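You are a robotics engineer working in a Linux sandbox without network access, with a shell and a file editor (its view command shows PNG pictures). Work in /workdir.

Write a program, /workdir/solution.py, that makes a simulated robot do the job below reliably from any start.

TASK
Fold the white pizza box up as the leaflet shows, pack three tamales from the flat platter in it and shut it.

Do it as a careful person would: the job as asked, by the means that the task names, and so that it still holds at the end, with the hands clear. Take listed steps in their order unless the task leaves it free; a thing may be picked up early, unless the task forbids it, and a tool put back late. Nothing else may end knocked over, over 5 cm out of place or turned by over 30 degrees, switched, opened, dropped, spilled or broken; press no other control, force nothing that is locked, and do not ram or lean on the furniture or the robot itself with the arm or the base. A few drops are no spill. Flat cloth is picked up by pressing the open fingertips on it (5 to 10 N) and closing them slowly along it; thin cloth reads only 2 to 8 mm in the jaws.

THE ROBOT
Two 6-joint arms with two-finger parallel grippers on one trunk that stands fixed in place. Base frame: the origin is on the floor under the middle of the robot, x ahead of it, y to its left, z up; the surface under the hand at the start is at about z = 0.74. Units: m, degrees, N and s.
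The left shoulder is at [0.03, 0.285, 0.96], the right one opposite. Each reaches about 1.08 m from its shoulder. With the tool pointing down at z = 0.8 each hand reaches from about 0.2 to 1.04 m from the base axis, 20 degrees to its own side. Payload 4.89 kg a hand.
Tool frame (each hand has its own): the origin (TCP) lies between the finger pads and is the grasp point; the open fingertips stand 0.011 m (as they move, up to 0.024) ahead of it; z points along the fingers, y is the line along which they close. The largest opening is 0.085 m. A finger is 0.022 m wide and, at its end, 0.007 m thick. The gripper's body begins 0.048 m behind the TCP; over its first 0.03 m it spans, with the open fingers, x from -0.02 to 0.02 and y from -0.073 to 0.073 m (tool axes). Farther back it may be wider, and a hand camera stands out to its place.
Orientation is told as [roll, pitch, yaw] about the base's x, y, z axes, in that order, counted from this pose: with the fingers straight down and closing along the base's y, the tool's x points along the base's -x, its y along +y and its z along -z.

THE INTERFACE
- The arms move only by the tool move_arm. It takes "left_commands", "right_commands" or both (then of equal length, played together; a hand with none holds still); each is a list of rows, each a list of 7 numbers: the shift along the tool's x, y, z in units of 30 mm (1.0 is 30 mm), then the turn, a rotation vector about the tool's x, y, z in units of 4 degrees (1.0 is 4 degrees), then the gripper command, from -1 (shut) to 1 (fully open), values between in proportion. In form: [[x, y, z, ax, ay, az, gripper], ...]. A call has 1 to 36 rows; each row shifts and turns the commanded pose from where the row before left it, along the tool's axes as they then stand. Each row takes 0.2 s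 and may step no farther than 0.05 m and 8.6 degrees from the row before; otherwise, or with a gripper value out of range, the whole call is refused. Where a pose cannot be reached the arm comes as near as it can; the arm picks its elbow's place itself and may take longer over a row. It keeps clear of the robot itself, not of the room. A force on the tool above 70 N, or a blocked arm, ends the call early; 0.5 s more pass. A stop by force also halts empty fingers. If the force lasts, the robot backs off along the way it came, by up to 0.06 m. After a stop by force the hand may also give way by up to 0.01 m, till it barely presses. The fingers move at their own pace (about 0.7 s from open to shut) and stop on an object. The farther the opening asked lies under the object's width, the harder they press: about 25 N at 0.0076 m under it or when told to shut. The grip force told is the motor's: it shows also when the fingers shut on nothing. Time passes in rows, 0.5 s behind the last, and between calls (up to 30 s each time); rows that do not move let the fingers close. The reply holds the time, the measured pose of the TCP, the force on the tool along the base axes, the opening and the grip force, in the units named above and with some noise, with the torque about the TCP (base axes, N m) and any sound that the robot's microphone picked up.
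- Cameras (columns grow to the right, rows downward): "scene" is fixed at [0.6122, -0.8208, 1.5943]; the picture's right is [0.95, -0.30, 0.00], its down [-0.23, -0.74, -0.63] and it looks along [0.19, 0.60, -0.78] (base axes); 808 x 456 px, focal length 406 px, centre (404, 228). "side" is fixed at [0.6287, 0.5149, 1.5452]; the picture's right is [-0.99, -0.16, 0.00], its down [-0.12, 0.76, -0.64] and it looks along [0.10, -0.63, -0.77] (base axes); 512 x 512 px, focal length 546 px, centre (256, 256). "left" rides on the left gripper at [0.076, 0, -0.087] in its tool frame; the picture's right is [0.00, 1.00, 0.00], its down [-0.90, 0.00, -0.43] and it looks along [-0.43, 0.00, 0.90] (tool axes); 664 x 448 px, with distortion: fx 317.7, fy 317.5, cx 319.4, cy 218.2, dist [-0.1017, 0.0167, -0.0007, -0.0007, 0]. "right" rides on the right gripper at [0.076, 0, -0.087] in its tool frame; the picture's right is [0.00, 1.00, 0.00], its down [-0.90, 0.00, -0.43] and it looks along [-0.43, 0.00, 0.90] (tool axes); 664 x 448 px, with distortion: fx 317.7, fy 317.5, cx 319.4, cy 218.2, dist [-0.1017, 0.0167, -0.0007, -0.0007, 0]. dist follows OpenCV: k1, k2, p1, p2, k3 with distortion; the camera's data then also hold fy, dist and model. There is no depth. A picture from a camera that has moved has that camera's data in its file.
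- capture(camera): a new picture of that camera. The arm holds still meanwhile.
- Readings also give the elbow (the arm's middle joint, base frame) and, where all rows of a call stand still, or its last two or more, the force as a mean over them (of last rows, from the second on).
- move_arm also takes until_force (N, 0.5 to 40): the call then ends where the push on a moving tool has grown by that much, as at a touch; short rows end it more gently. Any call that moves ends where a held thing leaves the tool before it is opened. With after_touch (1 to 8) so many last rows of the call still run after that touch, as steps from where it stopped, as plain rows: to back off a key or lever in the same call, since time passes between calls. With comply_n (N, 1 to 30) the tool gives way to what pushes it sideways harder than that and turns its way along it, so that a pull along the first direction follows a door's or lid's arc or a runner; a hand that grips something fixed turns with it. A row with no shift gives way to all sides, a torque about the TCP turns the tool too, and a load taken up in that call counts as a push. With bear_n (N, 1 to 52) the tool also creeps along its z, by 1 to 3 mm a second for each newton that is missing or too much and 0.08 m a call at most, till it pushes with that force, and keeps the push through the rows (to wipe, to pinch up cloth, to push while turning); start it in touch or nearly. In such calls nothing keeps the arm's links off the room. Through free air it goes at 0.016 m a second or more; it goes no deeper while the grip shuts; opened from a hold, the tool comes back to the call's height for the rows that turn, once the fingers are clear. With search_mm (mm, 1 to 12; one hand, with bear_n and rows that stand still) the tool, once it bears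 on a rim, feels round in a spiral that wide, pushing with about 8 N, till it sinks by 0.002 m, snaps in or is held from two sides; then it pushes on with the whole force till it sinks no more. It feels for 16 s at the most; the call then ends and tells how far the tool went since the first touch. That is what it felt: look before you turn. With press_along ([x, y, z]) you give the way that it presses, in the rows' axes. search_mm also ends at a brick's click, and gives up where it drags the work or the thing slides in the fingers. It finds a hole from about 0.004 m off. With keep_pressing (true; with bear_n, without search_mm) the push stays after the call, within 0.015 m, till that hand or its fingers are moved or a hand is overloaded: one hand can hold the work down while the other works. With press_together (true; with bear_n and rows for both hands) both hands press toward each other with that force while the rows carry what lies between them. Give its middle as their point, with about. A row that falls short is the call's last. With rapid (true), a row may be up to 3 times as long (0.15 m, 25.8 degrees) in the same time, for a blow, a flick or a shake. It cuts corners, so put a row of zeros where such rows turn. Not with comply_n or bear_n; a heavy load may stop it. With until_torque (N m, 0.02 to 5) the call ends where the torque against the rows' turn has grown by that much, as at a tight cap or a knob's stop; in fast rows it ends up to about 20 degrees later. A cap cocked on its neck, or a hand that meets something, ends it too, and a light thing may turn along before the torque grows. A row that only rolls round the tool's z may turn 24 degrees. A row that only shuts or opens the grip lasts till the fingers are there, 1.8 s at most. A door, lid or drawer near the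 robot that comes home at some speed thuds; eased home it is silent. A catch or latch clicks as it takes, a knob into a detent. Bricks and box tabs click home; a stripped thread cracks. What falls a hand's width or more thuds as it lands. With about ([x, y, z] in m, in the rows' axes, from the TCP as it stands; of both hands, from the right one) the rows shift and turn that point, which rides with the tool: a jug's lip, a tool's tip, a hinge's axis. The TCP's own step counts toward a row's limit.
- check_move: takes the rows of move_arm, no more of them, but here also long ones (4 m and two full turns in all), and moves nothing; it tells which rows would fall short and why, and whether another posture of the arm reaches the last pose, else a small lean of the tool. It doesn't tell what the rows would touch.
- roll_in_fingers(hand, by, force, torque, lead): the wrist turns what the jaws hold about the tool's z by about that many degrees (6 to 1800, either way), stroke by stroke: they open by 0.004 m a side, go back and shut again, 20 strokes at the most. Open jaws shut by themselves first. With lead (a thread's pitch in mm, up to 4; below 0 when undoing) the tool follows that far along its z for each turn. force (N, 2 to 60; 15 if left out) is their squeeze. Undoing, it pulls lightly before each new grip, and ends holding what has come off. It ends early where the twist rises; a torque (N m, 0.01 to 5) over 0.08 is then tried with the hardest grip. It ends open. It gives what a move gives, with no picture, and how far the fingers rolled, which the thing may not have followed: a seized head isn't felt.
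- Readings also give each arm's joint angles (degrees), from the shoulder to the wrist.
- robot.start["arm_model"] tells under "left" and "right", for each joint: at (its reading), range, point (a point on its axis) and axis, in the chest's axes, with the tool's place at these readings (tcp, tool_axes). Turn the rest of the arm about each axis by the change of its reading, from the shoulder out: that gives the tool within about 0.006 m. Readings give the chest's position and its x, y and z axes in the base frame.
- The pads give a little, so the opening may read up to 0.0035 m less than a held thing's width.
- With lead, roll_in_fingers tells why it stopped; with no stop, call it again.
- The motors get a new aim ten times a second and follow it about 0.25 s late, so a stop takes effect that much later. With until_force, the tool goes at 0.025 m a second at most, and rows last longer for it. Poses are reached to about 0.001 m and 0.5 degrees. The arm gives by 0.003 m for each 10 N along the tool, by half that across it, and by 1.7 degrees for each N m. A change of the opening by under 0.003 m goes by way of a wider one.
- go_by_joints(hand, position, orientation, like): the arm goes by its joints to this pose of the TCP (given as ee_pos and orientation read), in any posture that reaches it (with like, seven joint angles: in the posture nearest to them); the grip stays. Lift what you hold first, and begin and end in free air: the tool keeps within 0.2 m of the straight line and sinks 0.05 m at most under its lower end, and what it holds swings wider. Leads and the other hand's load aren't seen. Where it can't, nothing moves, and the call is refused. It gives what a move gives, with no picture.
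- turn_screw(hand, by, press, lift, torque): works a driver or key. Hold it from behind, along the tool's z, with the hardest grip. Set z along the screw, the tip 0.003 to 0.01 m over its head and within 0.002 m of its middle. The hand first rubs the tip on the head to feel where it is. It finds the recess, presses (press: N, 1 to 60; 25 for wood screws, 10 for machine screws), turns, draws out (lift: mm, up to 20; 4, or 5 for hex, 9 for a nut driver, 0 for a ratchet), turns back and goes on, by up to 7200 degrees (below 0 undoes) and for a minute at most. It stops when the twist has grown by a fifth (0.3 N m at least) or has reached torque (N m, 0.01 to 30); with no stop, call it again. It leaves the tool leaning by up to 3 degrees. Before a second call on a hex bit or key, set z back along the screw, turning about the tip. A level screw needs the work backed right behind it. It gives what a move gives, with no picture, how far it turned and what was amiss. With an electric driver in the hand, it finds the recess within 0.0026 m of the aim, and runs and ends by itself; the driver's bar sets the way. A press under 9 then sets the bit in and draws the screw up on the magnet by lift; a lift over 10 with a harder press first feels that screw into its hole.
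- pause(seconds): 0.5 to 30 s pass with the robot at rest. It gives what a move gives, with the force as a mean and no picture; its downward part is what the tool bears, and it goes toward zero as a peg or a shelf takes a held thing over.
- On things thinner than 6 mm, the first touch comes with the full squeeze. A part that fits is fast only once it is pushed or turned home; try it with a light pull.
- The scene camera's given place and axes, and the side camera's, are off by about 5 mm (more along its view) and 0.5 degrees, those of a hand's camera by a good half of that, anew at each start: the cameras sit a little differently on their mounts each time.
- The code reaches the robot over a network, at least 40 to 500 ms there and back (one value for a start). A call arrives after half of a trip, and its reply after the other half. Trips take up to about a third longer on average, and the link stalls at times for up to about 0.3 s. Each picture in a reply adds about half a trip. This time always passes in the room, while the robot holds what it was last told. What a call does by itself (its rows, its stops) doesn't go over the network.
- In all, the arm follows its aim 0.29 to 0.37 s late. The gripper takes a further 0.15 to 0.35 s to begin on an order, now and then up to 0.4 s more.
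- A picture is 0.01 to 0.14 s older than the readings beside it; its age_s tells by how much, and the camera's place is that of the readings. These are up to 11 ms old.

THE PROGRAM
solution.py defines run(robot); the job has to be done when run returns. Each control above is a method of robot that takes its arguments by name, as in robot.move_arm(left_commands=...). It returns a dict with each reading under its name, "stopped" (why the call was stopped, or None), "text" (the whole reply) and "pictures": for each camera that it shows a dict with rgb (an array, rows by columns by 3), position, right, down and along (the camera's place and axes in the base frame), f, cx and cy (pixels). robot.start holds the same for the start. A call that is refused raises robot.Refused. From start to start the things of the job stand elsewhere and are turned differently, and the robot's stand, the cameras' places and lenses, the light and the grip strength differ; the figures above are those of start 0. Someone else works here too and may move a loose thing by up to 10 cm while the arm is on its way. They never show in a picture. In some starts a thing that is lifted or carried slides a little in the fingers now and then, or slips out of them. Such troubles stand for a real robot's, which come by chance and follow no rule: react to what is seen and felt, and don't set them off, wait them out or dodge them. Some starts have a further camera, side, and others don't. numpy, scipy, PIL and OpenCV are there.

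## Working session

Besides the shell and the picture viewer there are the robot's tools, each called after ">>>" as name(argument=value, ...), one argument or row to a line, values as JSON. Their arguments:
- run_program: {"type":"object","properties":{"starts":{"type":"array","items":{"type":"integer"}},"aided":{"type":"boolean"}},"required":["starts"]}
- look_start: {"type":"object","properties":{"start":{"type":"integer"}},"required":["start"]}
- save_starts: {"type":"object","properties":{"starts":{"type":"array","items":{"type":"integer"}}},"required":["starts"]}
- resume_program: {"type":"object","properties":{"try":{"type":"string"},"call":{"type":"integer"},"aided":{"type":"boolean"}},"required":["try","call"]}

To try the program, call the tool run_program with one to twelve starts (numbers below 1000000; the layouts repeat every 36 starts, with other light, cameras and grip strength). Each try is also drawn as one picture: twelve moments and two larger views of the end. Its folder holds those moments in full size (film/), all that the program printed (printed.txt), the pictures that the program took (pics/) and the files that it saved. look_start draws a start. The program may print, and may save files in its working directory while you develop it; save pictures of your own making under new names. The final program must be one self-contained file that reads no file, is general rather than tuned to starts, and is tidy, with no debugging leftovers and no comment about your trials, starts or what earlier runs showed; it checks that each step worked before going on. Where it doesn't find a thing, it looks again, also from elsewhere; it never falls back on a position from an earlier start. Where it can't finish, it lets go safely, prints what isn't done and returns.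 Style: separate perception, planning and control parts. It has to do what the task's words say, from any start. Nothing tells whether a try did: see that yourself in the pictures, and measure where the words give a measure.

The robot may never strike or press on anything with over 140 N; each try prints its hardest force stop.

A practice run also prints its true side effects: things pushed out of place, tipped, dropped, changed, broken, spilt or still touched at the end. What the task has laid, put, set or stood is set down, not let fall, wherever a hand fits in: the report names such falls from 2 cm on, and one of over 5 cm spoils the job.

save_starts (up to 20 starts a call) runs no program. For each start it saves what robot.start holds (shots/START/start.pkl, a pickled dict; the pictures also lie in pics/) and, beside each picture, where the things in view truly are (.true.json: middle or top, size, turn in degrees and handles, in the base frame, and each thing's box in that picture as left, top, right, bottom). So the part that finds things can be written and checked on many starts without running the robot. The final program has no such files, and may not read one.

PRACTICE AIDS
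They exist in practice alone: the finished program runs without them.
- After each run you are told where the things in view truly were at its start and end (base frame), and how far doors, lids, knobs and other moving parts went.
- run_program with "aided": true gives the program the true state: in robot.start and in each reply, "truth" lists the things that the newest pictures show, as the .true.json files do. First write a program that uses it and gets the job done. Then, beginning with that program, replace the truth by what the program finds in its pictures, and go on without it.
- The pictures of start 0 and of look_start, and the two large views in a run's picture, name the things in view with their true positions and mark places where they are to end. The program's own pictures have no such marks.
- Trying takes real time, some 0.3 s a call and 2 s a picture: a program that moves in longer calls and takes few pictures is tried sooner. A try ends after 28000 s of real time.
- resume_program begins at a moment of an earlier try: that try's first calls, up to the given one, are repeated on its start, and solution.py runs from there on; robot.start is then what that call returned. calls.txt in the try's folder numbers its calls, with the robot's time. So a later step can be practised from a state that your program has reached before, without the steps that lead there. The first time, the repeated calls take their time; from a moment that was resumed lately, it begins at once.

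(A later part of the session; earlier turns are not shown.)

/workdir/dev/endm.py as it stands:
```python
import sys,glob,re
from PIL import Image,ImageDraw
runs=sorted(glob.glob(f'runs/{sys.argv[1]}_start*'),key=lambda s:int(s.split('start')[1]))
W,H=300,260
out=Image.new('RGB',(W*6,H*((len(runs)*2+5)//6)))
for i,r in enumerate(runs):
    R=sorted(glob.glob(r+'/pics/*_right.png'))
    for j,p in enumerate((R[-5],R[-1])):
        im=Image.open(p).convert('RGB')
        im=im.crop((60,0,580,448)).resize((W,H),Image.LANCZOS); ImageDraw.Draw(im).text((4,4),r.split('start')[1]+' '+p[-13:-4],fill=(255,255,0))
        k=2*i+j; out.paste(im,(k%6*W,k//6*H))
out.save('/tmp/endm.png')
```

>>> run_program(
  starts=[1452,1489,1526,1563,1600,1637,1674,1711,1748,1785,1822,1859],
)

```text
start 1452: the program ran to its end; ended at 662 s after 328 calls; force stops 0; side effects: none; picture: runs/039_start1452/film.png
truly, at the start (base frame, m): white pizza box middle [0.769, -0.18, 0.741], turned -151.0 degrees; tamale middle [0.772, 0.233, 0.759], turned 44.0 degrees; white pizza box inside top [0.77, -0.181, 0.743], turned -151.0 degrees; tamale middle [0.82, 0.175, 0.759], turned 38.0 degrees; tamale middle [0.868, 0.118, 0.759], turned 43.0 degrees; white pizza box right side middle [0.67, -0.235, 0.741], turned to 0.0 degrees (shut 90.0, open 0.0); white pizza box right back ear middle [0.728, -0.338, 0.741], turned to 0.0 degrees (shut 90.0, open 0.0); flat platter middle [0.82, 0.175, 0.744], turned 40.0 degrees; white pizza box right front ear middle [0.613, -0.133, 0.741], turned to -0.0 degrees (shut 90.0, open 0.0); white pizza box back wall middle [0.827, -0.283, 0.741], turned to -0.0 degrees (shut 90.0, open 0.0); white pizza box front wall middle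 [0.711, -0.077, 0.741], turned to -0.0 degrees (shut 90.0, open 0.0); white pizza box wall top middle [0.696, -0.051, 0.741], turned to -0.0 degrees (shut 90.0, open 0.0); white pizza box right lid wing middle [0.794, -0.435, 0.741], turned to 0.0 degrees (shut 90.0, open 0.0); white pizza box left side middle [0.867, -0.124, 0.741], turned to 0.0 degrees (shut 90.0, open 0.0); white pizza box inner wall middle [0.682, -0.025, 0.741], turned to -0.0 degrees (shut 90.0, open 0.0); white pizza box lid middle [0.882, -0.381, 0.741], turned to 0.0 degrees (shut 90.0, open 0.0)
truly, at the end (base frame, m): white pizza box middle [0.716, -0.093, 0.741], turned 179.0 degrees; tamale middle [0.721, -0.052, 0.754], turned -1.0 degrees; white pizza box inside top [0.716, -0.094, 0.743], turned 179.0 degrees; tamale middle [0.721, -0.095, 0.754], turned -1.0 degrees; tamale middle [0.716, -0.151, 0.754], turned -1.0 degrees; white pizza box wall top middle [0.717, -0.004, 0.795], turned to 87.8 degrees (shut 90.0, open 0.0); white pizza box right back ear middle [0.657, -0.18, 0.768], turned to 89.6 degrees (shut 90.0, open 0.0); white pizza box back wall middle [0.714, -0.185, 0.768], turned to 87.7 degrees (shut 90.0, open 0.0); white pizza box right front ear middle [0.66, -0.003, 0.768], turned to 89.6 degrees (shut 90.0, open 0.0); white pizza box front wall middle [0.717, -0.001, 0.768], turned to 89.5 degrees (shut 90.0, open 0.0); white pizza box left back ear middle [0.771, -0.182, 0.768], turned to 89.6 degrees (shut 90.0, open 0.0); white pizza box inner wall middle [0.717, -0.008, 0.769], turned to 91.4 degrees (shut 90.0, open 0.0); white pizza box lid flap middle [0.717, -0.012, 0.767], turned to 85.7 degrees (shut 90.0, open 0.0); white pizza box lid middle [0.716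, -0.1, 0.792], turned to 94.1 degrees (shut 90.0, open 0.0); white pizza box left front ear middle [0.775, -0.005, 0.768], turned to 89.6 degrees (shut 90.0, open 0.0); flat platter middle [0.82, 0.175, 0.744], turned 40.0 degrees
truly, parts that move: white pizza box right side turns from 90 (shut) to 0 (open) degrees: 0 at the start, 0 to 151.8 on the way, 89.6 at the end; white pizza box right back ear turns from 90 (shut) to 0 (open) degrees: 0 at the start, -47.9 to 164.4 on the way, 89.6 at the end; white pizza box right front ear turns from 90 (shut) to 0 (open) degrees: -0 at the start, -47.9 to 158.8 on the way, 89.6 at the end; white pizza box back wall turns from 90 (shut) to 0 (open) degrees: -0 at the start, -1 to 90.5 on the way, 87.7 at the end; white pizza box front wall turns from 90 (shut) to 0 (open) degrees: -0 at the start, -0 to 90 on the way, 89.5 at the end; white pizza box wall top turns from 90 (shut) to 0 (open) degrees: -0 at the start, -0 to 97.2 on the way, 87.8 at the end; white pizza box right lid wing turns from 90 (shut) to 0 (open) degrees: 0 at the start, -0.1 to 162 on the way, 92.5 at the end; white pizza box left side turns from 90 (shut) to 0 (open) degrees: 0 at the start, 0 to 146.9 on the way, 89.6 at the end
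The box is folded, packed and shut.

start 1489: the program ran to its end; ended at 603 s after 297 calls; force stops 0; side effects: none; picture: runs/039_start1489/film.png
truly, at the start (base frame, m): white pizza box middle [0.737, -0.105, 0.741], turned -171.0 degrees; tamale middle [0.891, 0.323, 0.759], turned -17.0 degrees; white pizza box inside top [0.738, -0.107, 0.743], turned -171.0 degrees; tamale middle [0.864, 0.253, 0.759], turned -23.0 degrees; tamale middle [0.837, 0.183, 0.759], turned -18.0 degrees; white pizza box right back ear middle [0.645, -0.239, 0.741], turned to 0.0 degrees (shut 90.0, open 0.0); white pizza box right side middle [0.626, -0.123, 0.741], turned to -0.0 degrees (shut 90.0, open 0.0); white pizza box right lid wing middle [0.673, -0.353, 0.741], turned to 0.0 degrees (shut 90.0, open 0.0); white pizza box right front ear middle [0.607, -0.007, 0.741], turned to -0.0 degrees (shut 90.0, open 0.0); white pizza box back wall middle [0.756, -0.222, 0.741], turned to -0.0 degrees (shut 90.0, open 0.0); flat platter middle [0.864, 0.253, 0.744], turned -21.0 degrees; white pizza box inner wall middle [0.709, 0.07, 0.741], turned to -0.0 degrees (shut 90.0, open 0.0); white pizza box lid middle [0.774, -0.333, 0.741], turned to 0.0 degrees (shut 90.0, open 0.0); white pizza box front wall middle [0.718, 0.012, 0.741], turned to -0.0 degrees (shut 90.0, open 0.0); white pizza box wall top middle [0.714, 0.041, 0.741], turned to -0.0 degrees (shut 90.0, open 0.0); white pizza box left back ear middle [0.868, -0.203, 0.741], turned to 0.0 degrees (shut 90.0, open 0.0)
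truly, at the end (base frame, m): white pizza box middle [0.717, -0.086, 0.741], turned 179.0 degrees; tamale middle [0.723, -0.043, 0.754], turned -1.0 degrees; white pizza box inside top [0.717, -0.087, 0.743], turned 179.0 degrees; tamale middle [0.721, -0.087, 0.754], turned 0.0 degrees; tamale middle [0.724, -0.144, 0.754], turned 0.0 degrees; white pizza box wall top middle [0.717, 0.003, 0.794], turned to 90.5 degrees (shut 90.0, open 0.0); white pizza box right back ear middle [0.659, -0.174, 0.768], turned to 89.5 degrees (shut 90.0, open 0.0); white pizza box back wall middle [0.716, -0.178, 0.768], turned to 87.7 degrees (shut 90.0, open 0.0); white pizza box front wall middle [0.717, 0.006, 0.768], turned to 89.5 degrees (shut 90.0, open 0.0); white pizza box inner wall middle [0.717, -0.001, 0.768], turned to 88.7 degrees (shut 90.0, open 0.0); white pizza box lid flap middle [0.717, -0.005, 0.768], turned to 85.9 degrees (shut 90.0, open 0.0); white pizza box left back ear middle [0.773, -0.175, 0.768], turned to 89.5 degrees (shut 90.0, open 0.0); white pizza box lid middle [0.716, -0.093, 0.792], turned to 93.8 degrees (shut 90.0, open 0.0); white pizza box left front ear middle [0.775, 0.002, 0.768], turned to 89.6 degrees (shut 90.0, open 0.0); white pizza box right lid wing middle [0.635, -0.089, 0.771], turned to 92.0 degrees (shut 90.0, open 0.0); white pizza box right side middle [0.63, -0.085, 0.768], turned to 90.0 degrees (shut 90.0, open 0.0)
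truly, parts that move: white pizza box right back ear turns from 90 (shut) to 0 (open) degrees: 0 at the start, -57.5 to 160.5 on the way, 89.5 at the end; white pizza box right side turns from 90 (shut) to 0 (open) degrees: -0 at the start, -0 to 154.6 on the way, 90 at the end; white pizza box right lid wing turns from 90 (shut) to 0 (open) degrees: 0 at the start, 0 to 161.5 on the way, 92 at the end; white pizza box right front ear turns from 90 (shut) to 0 (open) degrees: -0 at the start, -57.6 to 158.4 on the way, 89.6 at the end; white pizza box back wall turns from 90 (shut) to 0 (open) degrees: -0 at the start, -0.5 to 90.5 on the way, 87.7 at the end; white pizza box inner wall turns from 90 (shut) to 0 (open) degrees: -0 at the start, -0.1 to 109.7 on the way, 88.7 at the end; white pizza box lid turns from 90 (shut) to 0 (open) degrees: 0 at the start, -1.5 to 93.8 on the way, 93.8 at the end; white pizza box front wall turns from 90 (shut) to 0 (open) degrees: -0 at the start, -0 to 90 on the way, 89.5 at the end
The box is folded, packed and shut.

start 1526: the program ran to its end; ended at 712 s after 315 calls; force stops 0; side effects: none; picture: runs/039_start1526/film.png
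truly, at the start (base frame, m): white pizza box middle [0.697, -0.225, 0.741], turned 163.0 degrees; tamale middle [0.863, 0.139, 0.759], turned -119.0 degrees; white pizza box inside top [0.696, -0.227, 0.743], turned 163.0 degrees; tamale middle [0.929, 0.105, 0.759], turned -113.0 degrees; tamale middle [0.796, 0.174, 0.759], turned -114.0 degrees; white pizza box back wall middle [0.662, -0.338, 0.741], turned to -0.0 degrees (shut 90.0, open 0.0); white pizza box lid middle [0.629, -0.446, 0.741], turned to 0.0 degrees (shut 90.0, open 0.0); white pizza box left back ear middle [0.771, -0.371, 0.741], turned to 0.0 degrees (shut 90.0, open 0.0); white pizza box right back ear middle [0.554, -0.304, 0.741], turned to 0.0 degrees (shut 90.0, open 0.0); white pizza box left lid wing middle [0.726, -0.48, 0.741], turned to 0.0 degrees (shut 90.0, open 0.0); white pizza box right lid wing middle [0.53, -0.419, 0.741], turned to 0.0 degrees (shut 90.0, open 0.0); white pizza box left side middle [0.805, -0.258, 0.741], turned to -0.0 degrees (shut 90.0, open 0.0); white pizza box right side middle [0.589, -0.192, 0.741], turned to -0.0 degrees (shut 90.0, open 0.0); flat platter middle [0.863, 0.139, 0.744], turned -117.0 degrees; white pizza box lid flap middle [0.597, -0.55, 0.741], turned to 0.0 degrees (shut 90.0, open 0.0); white pizza box front wall middle [0.732, -0.112, 0.741], turned to -0.0 degrees (shut 90.0, open 0.0)
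truly, at the end (base frame, m): white pizza box middle [0.673, -0.09, 0.741], turned 179.0 degrees; tamale middle [0.676, -0.041, 0.754], turned 179.0 degrees; tamale middle [0.673, -0.092, 0.754], turned 179.0 degrees; tamale middle [0.672, -0.148, 0.754], turned 179.0 degrees; white pizza box wall top middle [0.676, -0.001, 0.795], turned to 90.2 degrees (shut 90.0, open 0.0); white pizza box back wall middle [0.671, -0.182, 0.768], turned to 87.7 degrees (shut 90.0, open 0.0); white pizza box right back ear middle [0.614, -0.177, 0.768], turned to 89.5 degrees (shut 90.0, open 0.0); white pizza box left back ear middle [0.729, -0.18, 0.768], turned to 89.5 degrees (shut 90.0, open 0.0); white pizza box front wall middle [0.676, 0.002, 0.768], turned to 89.5 degrees (shut 90.0, open 0.0); white pizza box inner wall middle [0.676, -0.005, 0.768], turned to 89.0 degrees (shut 90.0, open 0.0); white pizza box right front ear middle [0.618, 0.0, 0.768], turned to 89.6 degrees (shut 90.0, open 0.0); white pizza box lid flap middle [0.675, -0.01, 0.767], turned to 85.8 degrees (shut 90.0, open 0.0); white pizza box lid middle [0.673, -0.097, 0.792], turned to 94.0 degrees (shut 90.0, open 0.0); white pizza box left front ear middle [0.733, -0.003, 0.768], turned to 89.6 degrees (shut 90.0, open 0.0); white pizza box right lid wing middle [0.592, -0.092, 0.771], turned to 92.1 degrees (shut 90.0, open 0.0); white pizza box left lid wing middle [0.754, -0.096, 0.771], turned to 93.8 degrees (shut 90.0, open 0.0)
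truly, parts that move: white pizza box back wall turns from 90 (shut) to 0 (open) degrees: -0 at the start, -1.2 to 90.5 on the way, 87.7 at the end; white pizza box lid turns from 90 (shut) to 0 (open) degrees: 0 at the start, -1.4 to 94 on the way, 94 at the end; white pizza box left back ear turns from 90 (shut) to 0 (open) degrees: 0 at the start, -27.9 to 159.2 on the way, 89.5 at the end; white pizza box right back ear turns from 90 (shut) to 0 (open) degrees: 0 at the start, -56.1 to 159.1 on the way, 89.5 at the end; white pizza box left lid wing turns from 90 (shut) to 0 (open) degrees: 0 at the start, 0 to 160.8 on the way, 93.8 at the end; white pizza box right lid wing turns from 90 (shut) to 0 (open) degrees: 0 at the start, 0 to 163 on the way, 92.1 at the end; white pizza box left side turns from 90 (shut) to 0 (open) degrees: -0 at the start, -0 to 146.7 on the way, 89.6 at the end; white pizza box right side turns from 90 (shut) to 0 (open) degrees: -0 at the start, -0 to 154.2 on the way, 89.7 at the end
The box is folded, packed and shut.

start 1563: the program ran to its end; ended at 655 s after 310 calls; force stops 0; side effects: none; picture: runs/039_start1563/film.png
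truly, at the start (base frame, m): white pizza box middle [0.779, -0.097, 0.741], turned -158.0 degrees; tamale middle [0.92, 0.119, 0.759], turned -29.0 degrees; white pizza box inside top [0.779, -0.098, 0.743], turned -158.0 degrees; tamale middle [0.999, 0.246, 0.759], turned -28.0 degrees; tamale middle [0.96, 0.182, 0.759], turned -34.0 degrees; white pizza box right back ear middle [0.717, -0.248, 0.741], turned to 0.0 degrees (shut 90.0, open 0.0); white pizza box right side middle [0.674, -0.139, 0.741], turned to 0.0 degrees (shut 90.0, open 0.0); white pizza box right front ear middle [0.63, -0.029, 0.741], turned to -0.0 degrees (shut 90.0, open 0.0); white pizza box right lid wing middle [0.77, -0.353, 0.741], turned to 0.0 degrees (shut 90.0, open 0.0); white pizza box back wall middle [0.823, -0.206, 0.741], turned to -0.0 degrees (shut 90.0, open 0.0); white pizza box lid middle [0.864, -0.311, 0.741], turned to 0.0 degrees (shut 90.0, open 0.0); white pizza box front wall middle [0.735, 0.013, 0.741], turned to -0.0 degrees (shut 90.0, open 0.0); white pizza box inner wall middle [0.713, 0.068, 0.741], turned to -0.0 degrees (shut 90.0, open 0.0); white pizza box wall top middle [0.724, 0.041, 0.741], turned to -0.0 degrees (shut 90.0, open 0.0)
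truly, at the end (base frame, m): white pizza box middle [0.721, -0.085, 0.741], turned 180.0 degrees; tamale middle [0.729, -0.039, 0.754], turned -1.0 degrees; white pizza box inside top [0.721, -0.087, 0.743], turned 180.0 degrees; tamale middle [0.726, -0.084, 0.754], turned -2.0 degrees; tamale middle [0.732, -0.143, 0.754], turned 0.0 degrees; white pizza box wall top middle [0.722, 0.003, 0.795], turned to 89.4 degrees (shut 90.0, open 0.0); white pizza box right back ear middle [0.663, -0.173, 0.768], turned to 89.5 degrees (shut 90.0, open 0.0); white pizza box back wall middle [0.721, -0.178, 0.768], turned to 87.8 degrees (shut 90.0, open 0.0); white pizza box right front ear middle [0.665, 0.004, 0.768], turned to 89.6 degrees (shut 90.0, open 0.0); white pizza box front wall middle [0.722, 0.007, 0.768], turned to 89.5 degrees (shut 90.0, open 0.0); white pizza box inner wall middle [0.722, 0.0, 0.768], turned to 89.9 degrees (shut 90.0, open 0.0); white pizza box lid flap middle [0.722, -0.005, 0.766], turned to 85.3 degrees (shut 90.0, open 0.0); white pizza box left back ear middle [0.778, -0.174, 0.768], turned to 89.5 degrees (shut 90.0, open 0.0); white pizza box lid middle [0.721, -0.092, 0.791], turned to 94.4 degrees (shut 90.0, open 0.0); white pizza box left front ear middle [0.779, 0.003, 0.768], turned to 89.6 degrees (shut 90.0, open 0.0); white pizza box right lid wing middle [0.64, -0.089, 0.77], turned to 92.3 degrees (shut 90.0, open 0.0)
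truly, parts that move: white pizza box right back ear turns from 90 (shut) to 0 (open) degrees: 0 at the start, -57.5 to 160.8 on the way, 89.5 at the end; white pizza box right side turns from 90 (shut) to 0 (open) degrees: 0 at the start, 0 to 154.6 on the way, 89.7 at the end; white pizza box right front ear turns from 90 (shut) to 0 (open) degrees: -0 at the start, -57.5 to 156.9 on the way, 89.6 at the end; white pizza box right lid wing turns from 90 (shut) to 0 (open) degrees: 0 at the start, 0 to 160.9 on the way, 92.3 at the end; white pizza box back wall turns from 90 (shut) to 0 (open) degrees: -0 at the start, -0.8 to 90.5 on the way, 87.8 at the end; white pizza box lid turns from 90 (shut) to 0 (open) degrees: 0 at the start, -1.3 to 94.4 on the way, 94.4 at the end; white pizza box front wall turns from 90 (shut) to 0 (open) degrees: -0 at the start, -0 to 89.9 on the way, 89.5 at the end; white pizza box inner wall turns from 90 (shut) to 0 (open) degrees: -0 at the start, -0.3 to 109.3 on the way, 89.9 at the end
The box is folded, packed and shut.

start 1600: the program ran to its end; ended at 847 s after 348 calls; force stops 0; side effects: none; picture: runs/039_start1600/film.png
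truly, at the start (base frame, m): white pizza box middle [0.859, -0.248, 0.741], turned 180.0 degrees; tamale middle [0.754, 0.193, 0.759], turned -172.0 degrees; white pizza box inside top [0.859, -0.25, 0.743], turned 180.0 degrees; tamale middle [0.767, 0.119, 0.759], turned -166.0 degrees; tamale middle [0.74, 0.267, 0.759], turned -167.0 degrees; white pizza box right back ear middle [0.746, -0.365, 0.741], turned to 0.0 degrees (shut 90.0, open 0.0); white pizza box right side middle [0.746, -0.247, 0.741], turned to 0.0 degrees (shut 90.0, open 0.0); white pizza box right lid wing middle [0.755, -0.482, 0.741], turned to 0.0 degrees (shut 90.0, open 0.0); white pizza box back wall middle [0.859, -0.366, 0.741], turned to -0.0 degrees (shut 90.0, open 0.0); white pizza box right front ear middle [0.747, -0.13, 0.741], turned to -0.0 degrees (shut 90.0, open 0.0); white pizza box lid middle [0.858, -0.479, 0.741], turned to 0.0 degrees (shut 90.0, open 0.0); flat platter middle [0.754, 0.193, 0.744], turned -170.0 degrees; white pizza box front wall middle [0.86, -0.13, 0.741], turned to -0.0 degrees (shut 90.0, open 0.0); white pizza box lid flap middle [0.857, -0.587, 0.741], turned to 0.0 degrees (shut 90.0, open 0.0); white pizza box wall top middle [0.86, -0.1, 0.741], turned to -0.0 degrees (shut 90.0, open 0.0); white pizza box left back ear middle [0.972, -0.366, 0.741], turned to 0.0 degrees (shut 90.0, open 0.0)
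truly, at the end (base frame, m): white pizza box middle [0.67, -0.088, 0.741], turned 179.0 degrees; tamale middle [0.672, -0.039, 0.754], turned -180.0 degrees; white pizza box inside top [0.67, -0.09, 0.743], turned 179.0 degrees; tamale middle [0.673, -0.089, 0.754], turned 179.0 degrees; tamale middle [0.669, -0.148, 0.754], turned 179.0 degrees; white pizza box wall top middle [0.671, 0.001, 0.795], turned to 89.9 degrees (shut 90.0, open 0.0); white pizza box back wall middle [0.669, -0.181, 0.768], turned to 87.8 degrees (shut 90.0, open 0.0); white pizza box right back ear middle [0.612, -0.176, 0.768], turned to 89.5 degrees (shut 90.0, open 0.0); white pizza box left back ear middle [0.726, -0.177, 0.768], turned to 89.5 degrees (shut 90.0, open 0.0); white pizza box front wall middle [0.671, 0.004, 0.768], turned to 89.5 degrees (shut 90.0, open 0.0); white pizza box inner wall middle [0.671, -0.003, 0.768], turned to 89.3 degrees (shut 90.0, open 0.0); white pizza box right front ear middle [0.613, 0.001, 0.768], turned to 89.6 degrees (shut 90.0, open 0.0); white pizza box lid middle [0.67, -0.095, 0.792], turned to 94.2 degrees (shut 90.0, open 0.0); flat platter middle [0.754, 0.193, 0.744], turned -170.0 degrees; white pizza box lid flap middle [0.671, -0.008, 0.767], turned to 85.6 degrees (shut 90.0, open 0.0); white pizza box left front ear middle [0.728, 0.0, 0.768], turned to 89.6 degrees (shut 90.0, open 0.0)
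truly, parts that move: white pizza box right back ear turns from 90 (shut) to 0 (open) degrees: 0 at the start, -55.1 to 161 on the way, 89.5 at the end; white pizza box right side turns from 90 (shut) to 0 (open) degrees: 0 at the start, 0 to 153.9 on the way, 89.8 at the end; white pizza box right lid wing turns from 90 (shut) to 0 (open) degrees: 0 at the start, 0 to 164.3 on the way, 92.2 at the end; white pizza box back wall turns from 90 (shut) to 0 (open) degrees: -0 at the start, -1.1 to 90.5 on the way, 87.8 at the end; white pizza box right front ear turns from 90 (shut) to 0 (open) degrees: -0 at the start, -55.2 to 161.3 on the way, 89.6 at the end; white pizza box lid turns from 90 (shut) to 0 (open) degrees: 0 at the start, -1.2 to 94.2 on the way, 94.2 at the end; white pizza box front wall turns from 90 (shut) to 0 (open) degrees: -0 at the start, -0 to 90 on the way, 89.5 at the end; white pizza box lid flap turns from 90 (shut) to 0 (open) degrees: 0 at the start, 0 to 107.7 on the way, 85.6 at the end
The box is folded, packed and shut.

start 1637: the program ran to its end; ended at 775 s after 318 calls; force stops 0; side effects: none; picture: runs/039_start1637/film.png
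truly, at the start (base frame, m): white pizza box middle [0.819, -0.176, 0.741], turned 165.0 degrees; tamale middle [0.915, 0.302, 0.759], turned 157.0 degrees; white pizza box inside top [0.819, -0.177, 0.743], turned 165.0 degrees; tamale middle [0.882, 0.235, 0.759], turned 152.0 degrees; tamale middle [0.849, 0.167, 0.759], turned 158.0 degrees; white pizza box right lid wing middle [0.658, -0.374, 0.741], turned to 0.0 degrees (shut 90.0, open 0.0); white pizza box right back ear middle [0.679, -0.259, 0.741], turned to 0.0 degrees (shut 90.0, open 0.0); white pizza box lid middle [0.758, -0.399, 0.741], turned to 0.0 degrees (shut 90.0, open 0.0); white pizza box back wall middle [0.788, -0.29, 0.741], turned to -0.0 degrees (shut 90.0, open 0.0); white pizza box right side middle [0.71, -0.145, 0.741], turned to 0.0 degrees (shut 90.0, open 0.0); white pizza box lid flap middle [0.729, -0.503, 0.741], turned to 0.0 degrees (shut 90.0, open 0.0); flat platter middle [0.882, 0.235, 0.744], turned 154.0 degrees; white pizza box left lid wing middle [0.856, -0.429, 0.741], turned to 0.0 degrees (shut 90.0, open 0.0); white pizza box left back ear middle [0.897, -0.319, 0.741], turned to 0.0 degrees (shut 90.0, open 0.0); white pizza box right front ear middle [0.742, -0.032, 0.741], turned to -0.0 degrees (shut 90.0, open 0.0)
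truly, at the end (base frame, m): white pizza box middle [0.722, -0.087, 0.741], turned 180.0 degrees; tamale middle [0.724, -0.041, 0.754], turned 180.0 degrees; white pizza box inside top [0.722, -0.089, 0.743], turned 180.0 degrees; tamale middle [0.723, -0.087, 0.754], turned 180.0 degrees; tamale middle [0.721, -0.145, 0.754], turned -179.0 degrees; white pizza box wall top middle [0.722, 0.002, 0.795], turned to 88.1 degrees (shut 90.0, open 0.0); white pizza box back wall middle [0.721, -0.18, 0.768], turned to 87.8 degrees (shut 90.0, open 0.0); white pizza box right front ear middle [0.665, 0.002, 0.768], turned to 89.6 degrees (shut 90.0, open 0.0); white pizza box front wall middle [0.722, 0.005, 0.768], turned to 89.5 degrees (shut 90.0, open 0.0); white pizza box inner wall middle [0.722, -0.002, 0.769], turned to 91.2 degrees (shut 90.0, open 0.0); white pizza box lid flap middle [0.722, -0.007, 0.767], turned to 85.8 degrees (shut 90.0, open 0.0); white pizza box left back ear middle [0.779, -0.175, 0.768], turned to 89.6 degrees (shut 90.0, open 0.0); white pizza box lid middle [0.722, -0.094, 0.792], turned to 94.0 degrees (shut 90.0, open 0.0); white pizza box left front ear middle [0.779, 0.001, 0.768], turned to 89.6 degrees (shut 90.0, open 0.0); white pizza box right lid wing middle [0.64, -0.091, 0.771], turned to 92.0 degrees (shut 90.0, open 0.0); white pizza box right side middle [0.635, -0.087, 0.768], turned to 89.5 degrees (shut 90.0, open 0.0)
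truly, parts that move: white pizza box right lid wing turns from 90 (shut) to 0 (open) degrees: 0 at the start, 0 to 164.6 on the way, 92 at the end; white pizza box right back ear turns from 90 (shut) to 0 (open) degrees: 0 at the start, -50.6 to 158.7 on the way, 89.6 at the end; white pizza box lid turns from 90 (shut) to 0 (open) degrees: 0 at the start, -1.4 to 94 on the way, 94 at the end; white pizza box back wall turns from 90 (shut) to 0 (open) degrees: -0 at the start, -1.2 to 90.5 on the way, 87.8 at the end; white pizza box right side turns from 90 (shut) to 0 (open) degrees: 0 at the start, 0 to 152.6 on the way, 89.5 at the end; white pizza box lid flap turns from 90 (shut) to 0 (open) degrees: 0 at the start, 0 to 104 on the way, 85.8 at the end; white pizza box left lid wing turns from 90 (shut) to 0 (open) degrees: 0 at the start, 0 to 160.6 on the way, 93.8 at the end; white pizza box left back ear turns from 90 (shut) to 0 (open) degrees: 0 at the start, -27.1 to 158.9 on the way, 89.6 at the end
The box is folded, packed and shut.

start 1674: the program ran to its end; ended at 673 s after 323 calls; force stops 0; side effects: none; picture: runs/039_start1674/film.png
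truly, at the start (base frame, m): white pizza box middle [0.743, -0.191, 0.741], turned -164.0 degrees; tamale middle [0.812, 0.19, 0.759], turned 55.0 degrees; white pizza box inside top [0.743, -0.193, 0.743], turned -164.0 degrees; tamale middle [0.749, 0.231, 0.759], turned 61.0 degrees; tamale middle [0.874, 0.149, 0.759], turned 60.0 degrees; flat platter middle [0.812, 0.19, 0.744], turned 57.0 degrees; white pizza box right side middle [0.634, -0.221, 0.741], turned to 0.0 degrees (shut 90.0, open 0.0); white pizza box right back ear middle [0.666, -0.334, 0.741], turned to 0.0 degrees (shut 90.0, open 0.0); white pizza box right front ear middle [0.603, -0.108, 0.741], turned to -0.0 degrees (shut 90.0, open 0.0); white pizza box back wall middle [0.775, -0.305, 0.741], turned to -0.0 degrees (shut 90.0, open 0.0); white pizza box right lid wing middle [0.707, -0.445, 0.741], turned to 0.0 degrees (shut 90.0, open 0.0); white pizza box front wall middle [0.711, -0.077, 0.741], turned to -0.0 degrees (shut 90.0, open 0.0); white pizza box wall top middle [0.703, -0.048, 0.741], turned to -0.0 degrees (shut 90.0, open 0.0); white pizza box lid middle [0.805, -0.414, 0.741], turned to 0.0 degrees (shut 90.0, open 0.0); white pizza box inner wall middle [0.695, -0.02, 0.741], turned to -0.0 degrees (shut 90.0, open 0.0); white pizza box left side middle [0.852, -0.161, 0.741], turned to 0.0 degrees (shut 90.0, open 0.0)
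truly, at the end (base frame, m): white pizza box middle [0.72, -0.089, 0.741], turned 180.0 degrees; tamale middle [0.726, -0.042, 0.754], turned -1.0 degrees; white pizza box inside top [0.72, -0.091, 0.743], turned 180.0 degrees; tamale middle [0.722, -0.089, 0.754], turned 1.0 degrees; tamale middle [0.722, -0.148, 0.754], turned 0.0 degrees; white pizza box wall top middle [0.72, -0.001, 0.795], turned to 85.3 degrees (shut 90.0, open 0.0); white pizza box right back ear middle [0.662, -0.178, 0.768], turned to 89.7 degrees (shut 90.0, open 0.0); white pizza box back wall middle [0.72, -0.182, 0.768], turned to 87.8 degrees (shut 90.0, open 0.0); white pizza box right front ear middle [0.662, -0.001, 0.768], turned to 89.6 degrees (shut 90.0, open 0.0); white pizza box front wall middle [0.72, 0.003, 0.768], turned to 89.5 degrees (shut 90.0, open 0.0); white pizza box inner wall middle [0.72, -0.005, 0.769], turned to 93.9 degrees (shut 90.0, open 0.0); white pizza box left back ear middle [0.777, -0.178, 0.768], turned to 89.7 degrees (shut 90.0, open 0.0); white pizza box lid flap middle [0.72, -0.009, 0.768], turned to 86.2 degrees (shut 90.0, open 0.0); white pizza box lid middle [0.72, -0.096, 0.792], turned to 93.6 degrees (shut 90.0, open 0.0); white pizza box left front ear middle [0.777, -0.001, 0.768], turned to 89.6 degrees (shut 90.0, open 0.0); flat platter middle [0.812, 0.19, 0.744], turned 57.0 degrees
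truly, parts that move: white pizza box right side turns from 90 (shut) to 0 (open) degrees: 0 at the start, 0 to 151.7 on the way, 89.5 at the end; white pizza box right back ear turns from 90 (shut) to 0 (open) degrees: 0 at the start, -47.5 to 158.6 on the way, 89.7 at the end; white pizza box right front ear turns from 90 (shut) to 0 (open) degrees: -0 at the start, -47.5 to 156.4 on the way, 89.6 at the end; white pizza box back wall turns from 90 (shut) to 0 (open) degrees: -0 at the start, -0.9 to 90.5 on the way, 87.8 at the end; white pizza box right lid wing turns from 90 (shut) to 0 (open) degrees: 0 at the start, 0 to 164.9 on the way, 92.4 at the end; white pizza box front wall turns from 90 (shut) to 0 (open) degrees: -0 at the start, -0 to 90 on the way, 89.5 at the end; white pizza box wall top turns from 90 (shut) to 0 (open) degrees: -0 at the start, -0 to 97.3 on the way, 85.3 at the end; white pizza box lid turns from 90 (shut) to 0 (open) degrees: 0 at the start, -1.4 to 93.6 on the way, 93.6 at the end
The box is folded, packed and shut.

start 1711: the program ran to its end; ended at 635 s after 313 calls; force stops 0; side effects: none; picture: runs/039_start1711/film.png
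truly, at the start (base frame, m): white pizza box middle [0.821, -0.1, 0.741], turned -175.0 degrees; tamale middle [0.764, 0.313, 0.759], turned -129.0 degrees; white pizza box inside top [0.821, -0.102, 0.743], turned -175.0 degrees; tamale middle [0.82, 0.263, 0.759], turned -134.0 degrees; tamale middle [0.875, 0.212, 0.759], turned -128.0 degrees; white pizza box right side middle [0.708, -0.11, 0.741], turned to 0.0 degrees (shut 90.0, open 0.0); flat platter middle [0.82, 0.263, 0.744], turned -132.0 degrees; white pizza box right back ear middle [0.72, -0.227, 0.741], turned to 0.0 degrees (shut 90.0, open 0.0); white pizza box right front ear middle [0.698, 0.007, 0.741], turned to -0.0 degrees (shut 90.0, open 0.0); white pizza box right lid wing middle [0.741, -0.343, 0.741], turned to 0.0 degrees (shut 90.0, open 0.0); white pizza box back wall middle [0.832, -0.218, 0.741], turned to -0.0 degrees (shut 90.0, open 0.0); white pizza box front wall middle [0.81, 0.018, 0.741], turned to -0.0 degrees (shut 90.0, open 0.0); white pizza box inner wall middle [0.805, 0.077, 0.741], turned to -0.0 degrees (shut 90.0, open 0.0); white pizza box wall top middle [0.807, 0.048, 0.741], turned to -0.0 degrees (shut 90.0, open 0.0)
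truly, at the end (base frame, m): white pizza box middle [0.716, -0.086, 0.741], turned 179.0 degrees; tamale middle [0.72, -0.041, 0.754], turned 176.0 degrees; tamale middle [0.717, -0.086, 0.754], turned 179.0 degrees; tamale middle [0.716, -0.144, 0.754], turned 178.0 degrees; white pizza box wall top middle [0.718, 0.002, 0.795], turned to 89.0 degrees (shut 90.0, open 0.0); white pizza box right back ear middle [0.657, -0.173, 0.768], turned to 89.6 degrees (shut 90.0, open 0.0); white pizza box back wall middle [0.714, -0.179, 0.768], turned to 87.7 degrees (shut 90.0, open 0.0); white pizza box front wall middle [0.718, 0.006, 0.768], turned to 89.5 degrees (shut 90.0, open 0.0); white pizza box inner wall middle [0.718, -0.001, 0.768], turned to 90.2 degrees (shut 90.0, open 0.0); white pizza box lid flap middle [0.718, -0.006, 0.767], turned to 85.9 degrees (shut 90.0, open 0.0); white pizza box left back ear middle [0.772, -0.176, 0.768], turned to 89.6 degrees (shut 90.0, open 0.0); white pizza box lid middle [0.716, -0.093, 0.792], turned to 93.9 degrees (shut 90.0, open 0.0); white pizza box left front ear middle [0.775, 0.001, 0.768], turned to 89.6 degrees (shut 90.0, open 0.0); white pizza box right lid wing middle [0.635, -0.089, 0.771], turned to 92.1 degrees (shut 90.0, open 0.0); white pizza box right side middle [0.63, -0.084, 0.768], turned to 89.5 degrees (shut 90.0, open 0.0); flat platter middle [0.82, 0.263, 0.744], turned -132.0 degrees
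truly, parts that move: white pizza box right side turns from 90 (shut) to 0 (open) degrees: 0 at the start, 0 to 154.1 on the way, 89.5 at the end; white pizza box right back ear turns from 90 (shut) to 0 (open) degrees: 0 at the start, -56 to 162.8 on the way, 89.6 at the end; white pizza box right front ear turns from 90 (shut) to 0 (open) degrees: -0 at the start, -56 to 158 on the way, 89.6 at the end; white pizza box right lid wing turns from 90 (shut) to 0 (open) degrees: 0 at the start, 0 to 163.9 on the way, 92.1 at the end; white pizza box back wall turns from 90 (shut) to 0 (open) degrees: -0 at the start, -1.2 to 90.5 on the way, 87.7 at the end; white pizza box front wall turns from 90 (shut) to 0 (open) degrees: -0 at the start, -0 to 90.2 on the way, 89.5 at the end; white pizza box inner wall turns from 90 (shut) to 0 (open) degrees: -0 at the start, -0.9 to 109.1 on the way, 90.2 at the end; white pizza box wall top turns from 90 (shut) to 0 (open) degrees: -0 at the start, -0 to 92.1 on the way, 89 at the end
The box is folded, packed and shut.

start 1748: the program ran to its end; ended at 657 s after 330 calls; force stops 0; side effects: none; picture: runs/039_start1748/film.png
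truly, at the start (base frame, m): white pizza box middle [0.794, -0.188, 0.741], turned -154.0 degrees; tamale middle [0.74, 0.223, 0.759], turned -115.0 degrees; white pizza box inside top [0.795, -0.189, 0.743], turned -154.0 degrees; tamale middle [0.872, 0.152, 0.759], turned -114.0 degrees; tamale middle [0.806, 0.188, 0.759], turned -120.0 degrees; white pizza box right side middle [0.692, -0.237, 0.741], turned to 0.0 degrees (shut 90.0, open 0.0); white pizza box right front ear middle [0.641, -0.131, 0.741], turned to -0.0 degrees (shut 90.0, open 0.0); white pizza box front wall middle [0.743, -0.081, 0.741], turned to -0.0 degrees (shut 90.0, open 0.0); white pizza box right back ear middle [0.743, -0.343, 0.741], turned to 0.0 degrees (shut 90.0, open 0.0); white pizza box wall top middle [0.73, -0.054, 0.741], turned to -0.0 degrees (shut 90.0, open 0.0); white pizza box inner wall middle [0.717, -0.028, 0.741], turned to -0.0 degrees (shut 90.0, open 0.0); white pizza box back wall middle [0.845, -0.294, 0.741], turned to -0.0 degrees (shut 90.0, open 0.0); white pizza box left side middle [0.896, -0.139, 0.741], turned to 0.0 degrees (shut 90.0, open 0.0); white pizza box left front ear middle [0.845, -0.033, 0.741], turned to -0.0 degrees (shut 90.0, open 0.0); white pizza box right lid wing middle [0.803, -0.444, 0.741], turned to 0.0 degrees (shut 90.0, open 0.0); white pizza box left back ear middle [0.947, -0.245, 0.741], turned to 0.0 degrees (shut 90.0, open 0.0)
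truly, at the end (base frame, m): white pizza box middle [0.717, -0.089, 0.741], turned 180.0 degrees; tamale middle [0.718, -0.044, 0.754], turned 180.0 degrees; white pizza box inside top [0.716, -0.09, 0.743], turned 180.0 degrees; tamale middle [0.716, -0.09, 0.754], turned -179.0 degrees; tamale middle [0.713, -0.146, 0.754], turned 180.0 degrees; white pizza box wall top middle [0.717, 0.0, 0.795], turned to 90.0 degrees (shut 90.0, open 0.0); white pizza box right back ear middle [0.659, -0.177, 0.768], turned to 89.5 degrees (shut 90.0, open 0.0); white pizza box back wall middle [0.716, -0.181, 0.768], turned to 87.7 degrees (shut 90.0, open 0.0); white pizza box front wall middle [0.717, 0.003, 0.768], turned to 89.5 degrees (shut 90.0, open 0.0); white pizza box inner wall middle [0.717, -0.004, 0.768], turned to 89.2 degrees (shut 90.0, open 0.0); white pizza box left back ear middle [0.773, -0.177, 0.768], turned to 89.5 degrees (shut 90.0, open 0.0); white pizza box lid flap middle [0.717, -0.008, 0.767], turned to 85.7 degrees (shut 90.0, open 0.0); white pizza box lid middle [0.716, -0.096, 0.792], turned to 94.1 degrees (shut 90.0, open 0.0); white pizza box left front ear middle [0.774, 0.0, 0.768], turned to 89.6 degrees (shut 90.0, open 0.0); flat platter middle [0.806, 0.188, 0.744], turned -118.0 degrees; white pizza box right lid wing middle [0.635, -0.092, 0.771], turned to 91.8 degrees (shut 90.0, open 0.0)
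truly, parts that move: white pizza box right side turns from 90 (shut) to 0 (open) degrees: 0 at the start, 0 to 156.6 on the way, 89.8 at the end; white pizza box right front ear turns from 90 (shut) to 0 (open) degrees: -0 at the start, -64.2 to 158.6 on the way, 89.6 at the end; white pizza box front wall turns from 90 (shut) to 0 (open) degrees: -0 at the start, -0 to 90.1 on the way, 89.5 at the end; white pizza box right back ear turns from 90 (shut) to 0 (open) degrees: 0 at the start, -64.1 to 160.9 on the way, 89.5 at the end; white pizza box wall top turns from 90 (shut) to 0 (open) degrees: -0 at the start, -0 to 97 on the way, 90 at the end; white pizza box inner wall turns from 90 (shut) to 0 (open) degrees: -0 at the start, -1.6 to 109.2 on the way, 89.2 at the end; white pizza box back wall turns from 90 (shut) to 0 (open) degrees: -0 at the start, -1.3 to 90.5 on the way, 87.7 at the end; white pizza box left side turns from 90 (shut) to 0 (open) degrees: 0 at the start, 0 to 146.7 on the way, 89.6 at the end
The box is folded, packed and shut.

start 1785: the program ran to its end; ended at 682 s after 318 calls; force stops 0; side effects: none; picture: runs/039_start1785/film.png
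truly, at the start (base frame, m): white pizza box middle [0.749, -0.223, 0.741], turned 165.0 degrees; tamale middle [0.779, 0.172, 0.759], turned -24.0 degrees; white pizza box inside top [0.749, -0.225, 0.743], turned 165.0 degrees; tamale middle [0.807, 0.242, 0.759], turned -18.0 degrees; tamale middle [0.751, 0.103, 0.759], turned -19.0 degrees; flat platter middle [0.779, 0.172, 0.744], turned -22.0 degrees; white pizza box right back ear middle [0.609, -0.307, 0.741], turned to 0.0 degrees (shut 90.0, open 0.0); white pizza box right side middle [0.64, -0.193, 0.741], turned to 0.0 degrees (shut 90.0, open 0.0); white pizza box back wall middle [0.718, -0.337, 0.741], turned to -0.0 degrees (shut 90.0, open 0.0); white pizza box right lid wing middle [0.588, -0.422, 0.741], turned to 0.0 degrees (shut 90.0, open 0.0); white pizza box lid middle [0.688, -0.446, 0.741], turned to 0.0 degrees (shut 90.0, open 0.0); white pizza box right front ear middle [0.671, -0.08, 0.741], turned to -0.0 degrees (shut 90.0, open 0.0); white pizza box left back ear middle [0.827, -0.366, 0.741], turned to 0.0 degrees (shut 90.0, open 0.0); white pizza box inner wall middle [0.796, -0.052, 0.741], turned to -0.0 degrees (shut 90.0, open 0.0); white pizza box front wall middle [0.78, -0.109, 0.741], turned to -0.0 degrees (shut 90.0, open 0.0); white pizza box left side middle [0.858, -0.253, 0.741], turned to 0.0 degrees (shut 90.0, open 0.0)
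truly, at the end (base frame, m): white pizza box middle [0.666, -0.1, 0.741], turned 179.0 degrees; tamale middle [0.671, -0.057, 0.754], turned -1.0 degrees; white pizza box inside top [0.666, -0.102, 0.743], turned 179.0 degrees; tamale middle [0.671, -0.106, 0.754], turned -1.0 degrees; tamale middle [0.668, -0.163, 0.754], turned -1.0 degrees; white pizza box wall top middle [0.667, -0.011, 0.795], turned to 88.2 degrees (shut 90.0, open 0.0); white pizza box back wall middle [0.665, -0.192, 0.768], turned to 87.7 degrees (shut 90.0, open 0.0); white pizza box right back ear middle [0.607, -0.188, 0.768], turned to 89.5 degrees (shut 90.0, open 0.0); white pizza box left back ear middle [0.722, -0.189, 0.768], turned to 89.6 degrees (shut 90.0, open 0.0); white pizza box lid middle [0.666, -0.107, 0.792], turned to 94.1 degrees (shut 90.0, open 0.0); white pizza box front wall middle [0.667, -0.008, 0.768], turned to 89.5 degrees (shut 90.0, open 0.0); white pizza box inner wall middle [0.667, -0.015, 0.769], turned to 91.0 degrees (shut 90.0, open 0.0); white pizza box right front ear middle [0.609, -0.011, 0.768], turned to 89.6 degrees (shut 90.0, open 0.0); flat platter middle [0.779, 0.172, 0.744], turned -22.0 degrees; white pizza box lid flap middle [0.667, -0.02, 0.767], turned to 85.7 degrees (shut 90.0, open 0.0); white pizza box left front ear middle [0.724, -0.012, 0.768], turned to 89.6 degrees (shut 90.0, open 0.0)
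truly, parts that move: white pizza box right back ear turns from 90 (shut) to 0 (open) degrees: 0 at the start, -62.5 to 159.1 on the way, 89.5 at the end; white pizza box right side turns from 90 (shut) to 0 (open) degrees: 0 at the start, 0 to 156.1 on the way, 89.8 at the end; white pizza box back wall turns from 90 (shut) to 0 (open) degrees: -0 at the start, -2 to 90.5 on the way, 87.7 at the end; white pizza box right lid wing turns from 90 (shut) to 0 (open) degrees: 0 at the start, 0 to 159.6 on the way, 91.9 at the end; white pizza box lid turns from 90 (shut) to 0 (open) degrees: 0 at the start, -1.5 to 94.1 on the way, 94.1 at the end; white pizza box right front ear turns from 90 (shut) to 0 (open) degrees: -0 at the start, -62.5 to 158.5 on the way, 89.6 at the end; white pizza box left back ear turns from 90 (shut) to 0 (open) degrees: 0 at the start, -27.9 to 156.6 on the way, 89.6 at the end; white pizza box inner wall turns from 90 (shut) to 0 (open) degrees: -0 at the start, -1.6 to 109.3 on the way, 91 at the end
The box is folded, packed and shut.

start 1822: the program ran to its end; ended at 655 s after 318 calls; force stops 0; side effects: none; picture: runs/039_start1822/film.png
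truly, at the start (base frame, m): white pizza box middle [0.793, -0.225, 0.741], turned 177.0 degrees; tamale middle [0.834, 0.168, 0.759], turned -49.0 degrees; white pizza box inside top [0.793, -0.226, 0.743], turned 177.0 degrees; tamale middle [0.888, 0.22, 0.759], turned -43.0 degrees; tamale middle [0.779, 0.117, 0.759], turned -44.0 degrees; white pizza box right back ear middle [0.674, -0.336, 0.741], turned to 0.0 degrees (shut 90.0, open 0.0); white pizza box right side middle [0.68, -0.219, 0.741], turned to 0.0 degrees (shut 90.0, open 0.0); flat platter middle [0.834, 0.168, 0.744], turned -47.0 degrees; white pizza box right lid wing middle [0.678, -0.454, 0.741], turned to 0.0 degrees (shut 90.0, open 0.0); white pizza box back wall middle [0.787, -0.343, 0.741], turned to -0.0 degrees (shut 90.0, open 0.0); white pizza box right front ear middle [0.687, -0.101, 0.741], turned to -0.0 degrees (shut 90.0, open 0.0); white pizza box lid middle [0.781, -0.456, 0.741], turned to 0.0 degrees (shut 90.0, open 0.0); white pizza box front wall middle [0.799, -0.106, 0.741], turned to -0.0 degrees (shut 90.0, open 0.0); white pizza box wall top middle [0.801, -0.077, 0.741], turned to -0.0 degrees (shut 90.0, open 0.0); white pizza box left back ear middle [0.9, -0.348, 0.741], turned to 0.0 degrees (shut 90.0, open 0.0); white pizza box left side middle [0.906, -0.231, 0.741], turned to 0.0 degrees (shut 90.0, open 0.0)
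truly, at the end (base frame, m): white pizza box middle [0.674, -0.084, 0.741], turned 179.0 degrees; tamale middle [0.681, -0.04, 0.754], turned -2.0 degrees; white pizza box inside top [0.674, -0.086, 0.743], turned 179.0 degrees; tamale middle [0.676, -0.087, 0.754], turned 0.0 degrees; tamale middle [0.679, -0.141, 0.754], turned 0.0 degrees; white pizza box wall top middle [0.675, 0.004, 0.795], turned to 87.8 degrees (shut 90.0, open 0.0); white pizza box back wall middle [0.674, -0.177, 0.768], turned to 87.7 degrees (shut 90.0, open 0.0); white pizza box right back ear middle [0.617, -0.172, 0.768], turned to 89.5 degrees (shut 90.0, open 0.0); white pizza box front wall middle [0.675, 0.007, 0.768], turned to 89.5 degrees (shut 90.0, open 0.0); white pizza box inner wall middle [0.675, 0.0, 0.769], turned to 91.4 degrees (shut 90.0, open 0.0); white pizza box right front ear middle [0.618, 0.004, 0.768], turned to 89.6 degrees (shut 90.0, open 0.0); white pizza box left back ear middle [0.731, -0.173, 0.768], turned to 89.6 degrees (shut 90.0, open 0.0); white pizza box lid flap middle [0.675, -0.004, 0.768], turned to 86.0 degrees (shut 90.0, open 0.0); white pizza box left front ear middle [0.733, 0.003, 0.768], turned to 89.6 degrees (shut 90.0, open 0.0); white pizza box lid middle [0.674, -0.092, 0.792], turned to 93.8 degrees (shut 90.0, open 0.0); flat platter middle [0.834, 0.168, 0.744], turned -47.0 degrees
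truly, parts that move: white pizza box right back ear turns from 90 (shut) to 0 (open) degrees: 0 at the start, -65.2 to 162 on the way, 89.5 at the end; white pizza box right side turns from 90 (shut) to 0 (open) degrees: 0 at the start, 0 to 156.9 on the way, 90.2 at the end; white pizza box right lid wing turns from 90 (shut) to 0 (open) degrees: 0 at the start, 0 to 158.9 on the way, 92.3 at the end; white pizza box back wall turns from 90 (shut) to 0 (open) degrees: -0 at the start, -0.5 to 90.5 on the way, 87.7 at the end; white pizza box right front ear turns from 90 (shut) to 0 (open) degrees: -0 at the start, -65.3 to 158.5 on the way, 89.6 at the end; white pizza box lid turns from 90 (shut) to 0 (open) degrees: 0 at the start, -1.5 to 93.8 on the way, 93.8 at the end; white pizza box front wall turns from 90 (shut) to 0 (open) degrees: -0 at the start, -0 to 89.9 on the way, 89.5 at the end; white pizza box wall top turns from 90 (shut) to 0 (open) degrees: -0 at the start, -0 to 97.2 on the way, 87.8 at the end
The box is folded, packed and shut.

start 1859: the program ran to its end; ended at 737 s after 337 calls; force stops 0; side effects: none; picture: runs/039_start1859/film.png
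truly, at the start (base frame, m): white pizza box middle [0.77, -0.221, 0.741], turned 137.0 degrees; tamale middle [0.918, 0.136, 0.759], turned -95.0 degrees; white pizza box inside top [0.769, -0.222, 0.743], turned 137.0 degrees; tamale middle [0.844, 0.148, 0.759], turned -101.0 degrees; tamale middle [0.77, 0.159, 0.759], turned -96.0 degrees; white pizza box right back ear middle [0.608, -0.229, 0.741], turned to 0.0 degrees (shut 90.0, open 0.0); white pizza box right lid wing middle [0.535, -0.321, 0.741], turned to 0.0 degrees (shut 90.0, open 0.0); white pizza box back wall middle [0.689, -0.307, 0.741], turned to -0.0 degrees (shut 90.0, open 0.0); white pizza box lid middle [0.612, -0.389, 0.741], turned to -0.0 degrees (shut 90.0, open 0.0); white pizza box right side middle [0.688, -0.143, 0.741], turned to 0.0 degrees (shut 90.0, open 0.0); white pizza box lid flap middle [0.537, -0.468, 0.741], turned to 0.0 degrees (shut 90.0, open 0.0); white pizza box left lid wing middle [0.684, -0.462, 0.741], turned to 0.0 degrees (shut 90.0, open 0.0); white pizza box left back ear middle [0.772, -0.384, 0.741], turned to 0.0 degrees (shut 90.0, open 0.0); white pizza box right front ear middle [0.769, -0.058, 0.741], turned to -0.0 degrees (shut 90.0, open 0.0); white pizza box left side middle [0.853, -0.299, 0.741], turned to -0.0 degrees (shut 90.0, open 0.0); flat platter middle [0.844, 0.148, 0.744], turned -99.0 degrees
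truly, at the end (base frame, m): white pizza box middle [0.669, -0.092, 0.741], turned -180.0 degrees; tamale middle [0.671, -0.05, 0.754], turned 0.0 degrees; tamale middle [0.669, -0.094, 0.754], turned 1.0 degrees; tamale middle [0.67, -0.149, 0.754], turned 0.0 degrees; white pizza box wall top middle [0.668, -0.003, 0.794], turned to 91.0 degrees (shut 90.0, open 0.0); white pizza box back wall middle [0.669, -0.184, 0.768], turned to 87.7 degrees (shut 90.0, open 0.0); white pizza box right back ear middle [0.612, -0.18, 0.768], turned to 89.5 degrees (shut 90.0, open 0.0); white pizza box left back ear middle [0.726, -0.18, 0.768], turned to 89.5 degrees (shut 90.0, open 0.0); white pizza box front wall middle [0.668, 0.0, 0.768], turned to 89.5 degrees (shut 90.0, open 0.0); white pizza box inner wall middle [0.668, -0.007, 0.768], turned to 88.3 degrees (shut 90.0, open 0.0); white pizza box lid middle [0.669, -0.099, 0.791], turned to 94.2 degrees (shut 90.0, open 0.0); white pizza box lid flap middle [0.668, -0.011, 0.767], turned to 85.6 degrees (shut 90.0, open 0.0); white pizza box left front ear middle [0.726, -0.003, 0.768], turned to 89.6 degrees (shut 90.0, open 0.0); white pizza box right lid wing middle [0.587, -0.096, 0.771], turned to 91.9 degrees (shut 90.0, open 0.0); white pizza box left lid wing middle [0.749, -0.095, 0.771], turned to 94.5 degrees (shut 90.0, open 0.0); white pizza box right side middle [0.582, -0.092, 0.768], turned to 89.6 degrees (shut 90.0, open 0.0)
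truly, parts that move: white pizza box right back ear turns from 90 (shut) to 0 (open) degrees: 0 at the start, -54.5 to 160.6 on the way, 89.5 at the end; white pizza box right lid wing turns from 90 (shut) to 0 (open) degrees: 0 at the start, 0 to 160 on the way, 91.9 at the end; white pizza box back wall turns from 90 (shut) to 0 (open) degrees: -0 at the start, -1.1 to 90.5 on the way, 87.7 at the end; white pizza box lid turns from 90 (shut) to 0 (open) degrees: -0 at the start, -1.4 to 94.2 on the way, 94.2 at the end; white pizza box right side turns from 90 (shut) to 0 (open) degrees: 0 at the start, 0 to 153.7 on the way, 89.6 at the end; white pizza box lid flap turns from 90 (shut) to 0 (open) degrees: 0 at the start, 0 to 111 on the way, 85.6 at the end; white pizza box left lid wing turns from 90 (shut) to 0 (open) degrees: 0 at the start, 0 to 162.1 on the way, 94.5 at the end; white pizza box left back ear turns from 90 (shut) to 0 (open) degrees: 0 at the start, -27.9 to 156.5 on the way, 89.5 at the end
The box is folded, packed and shut.
```

```bash
cd /workdir; python3 dev/endm.py 039; cat runs/039_*/printed.txt | sort | uniq -c; cmp solution.py old/solution_039.py && echo same
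```

```text
     12 The box is folded, packed and shut.
same
```

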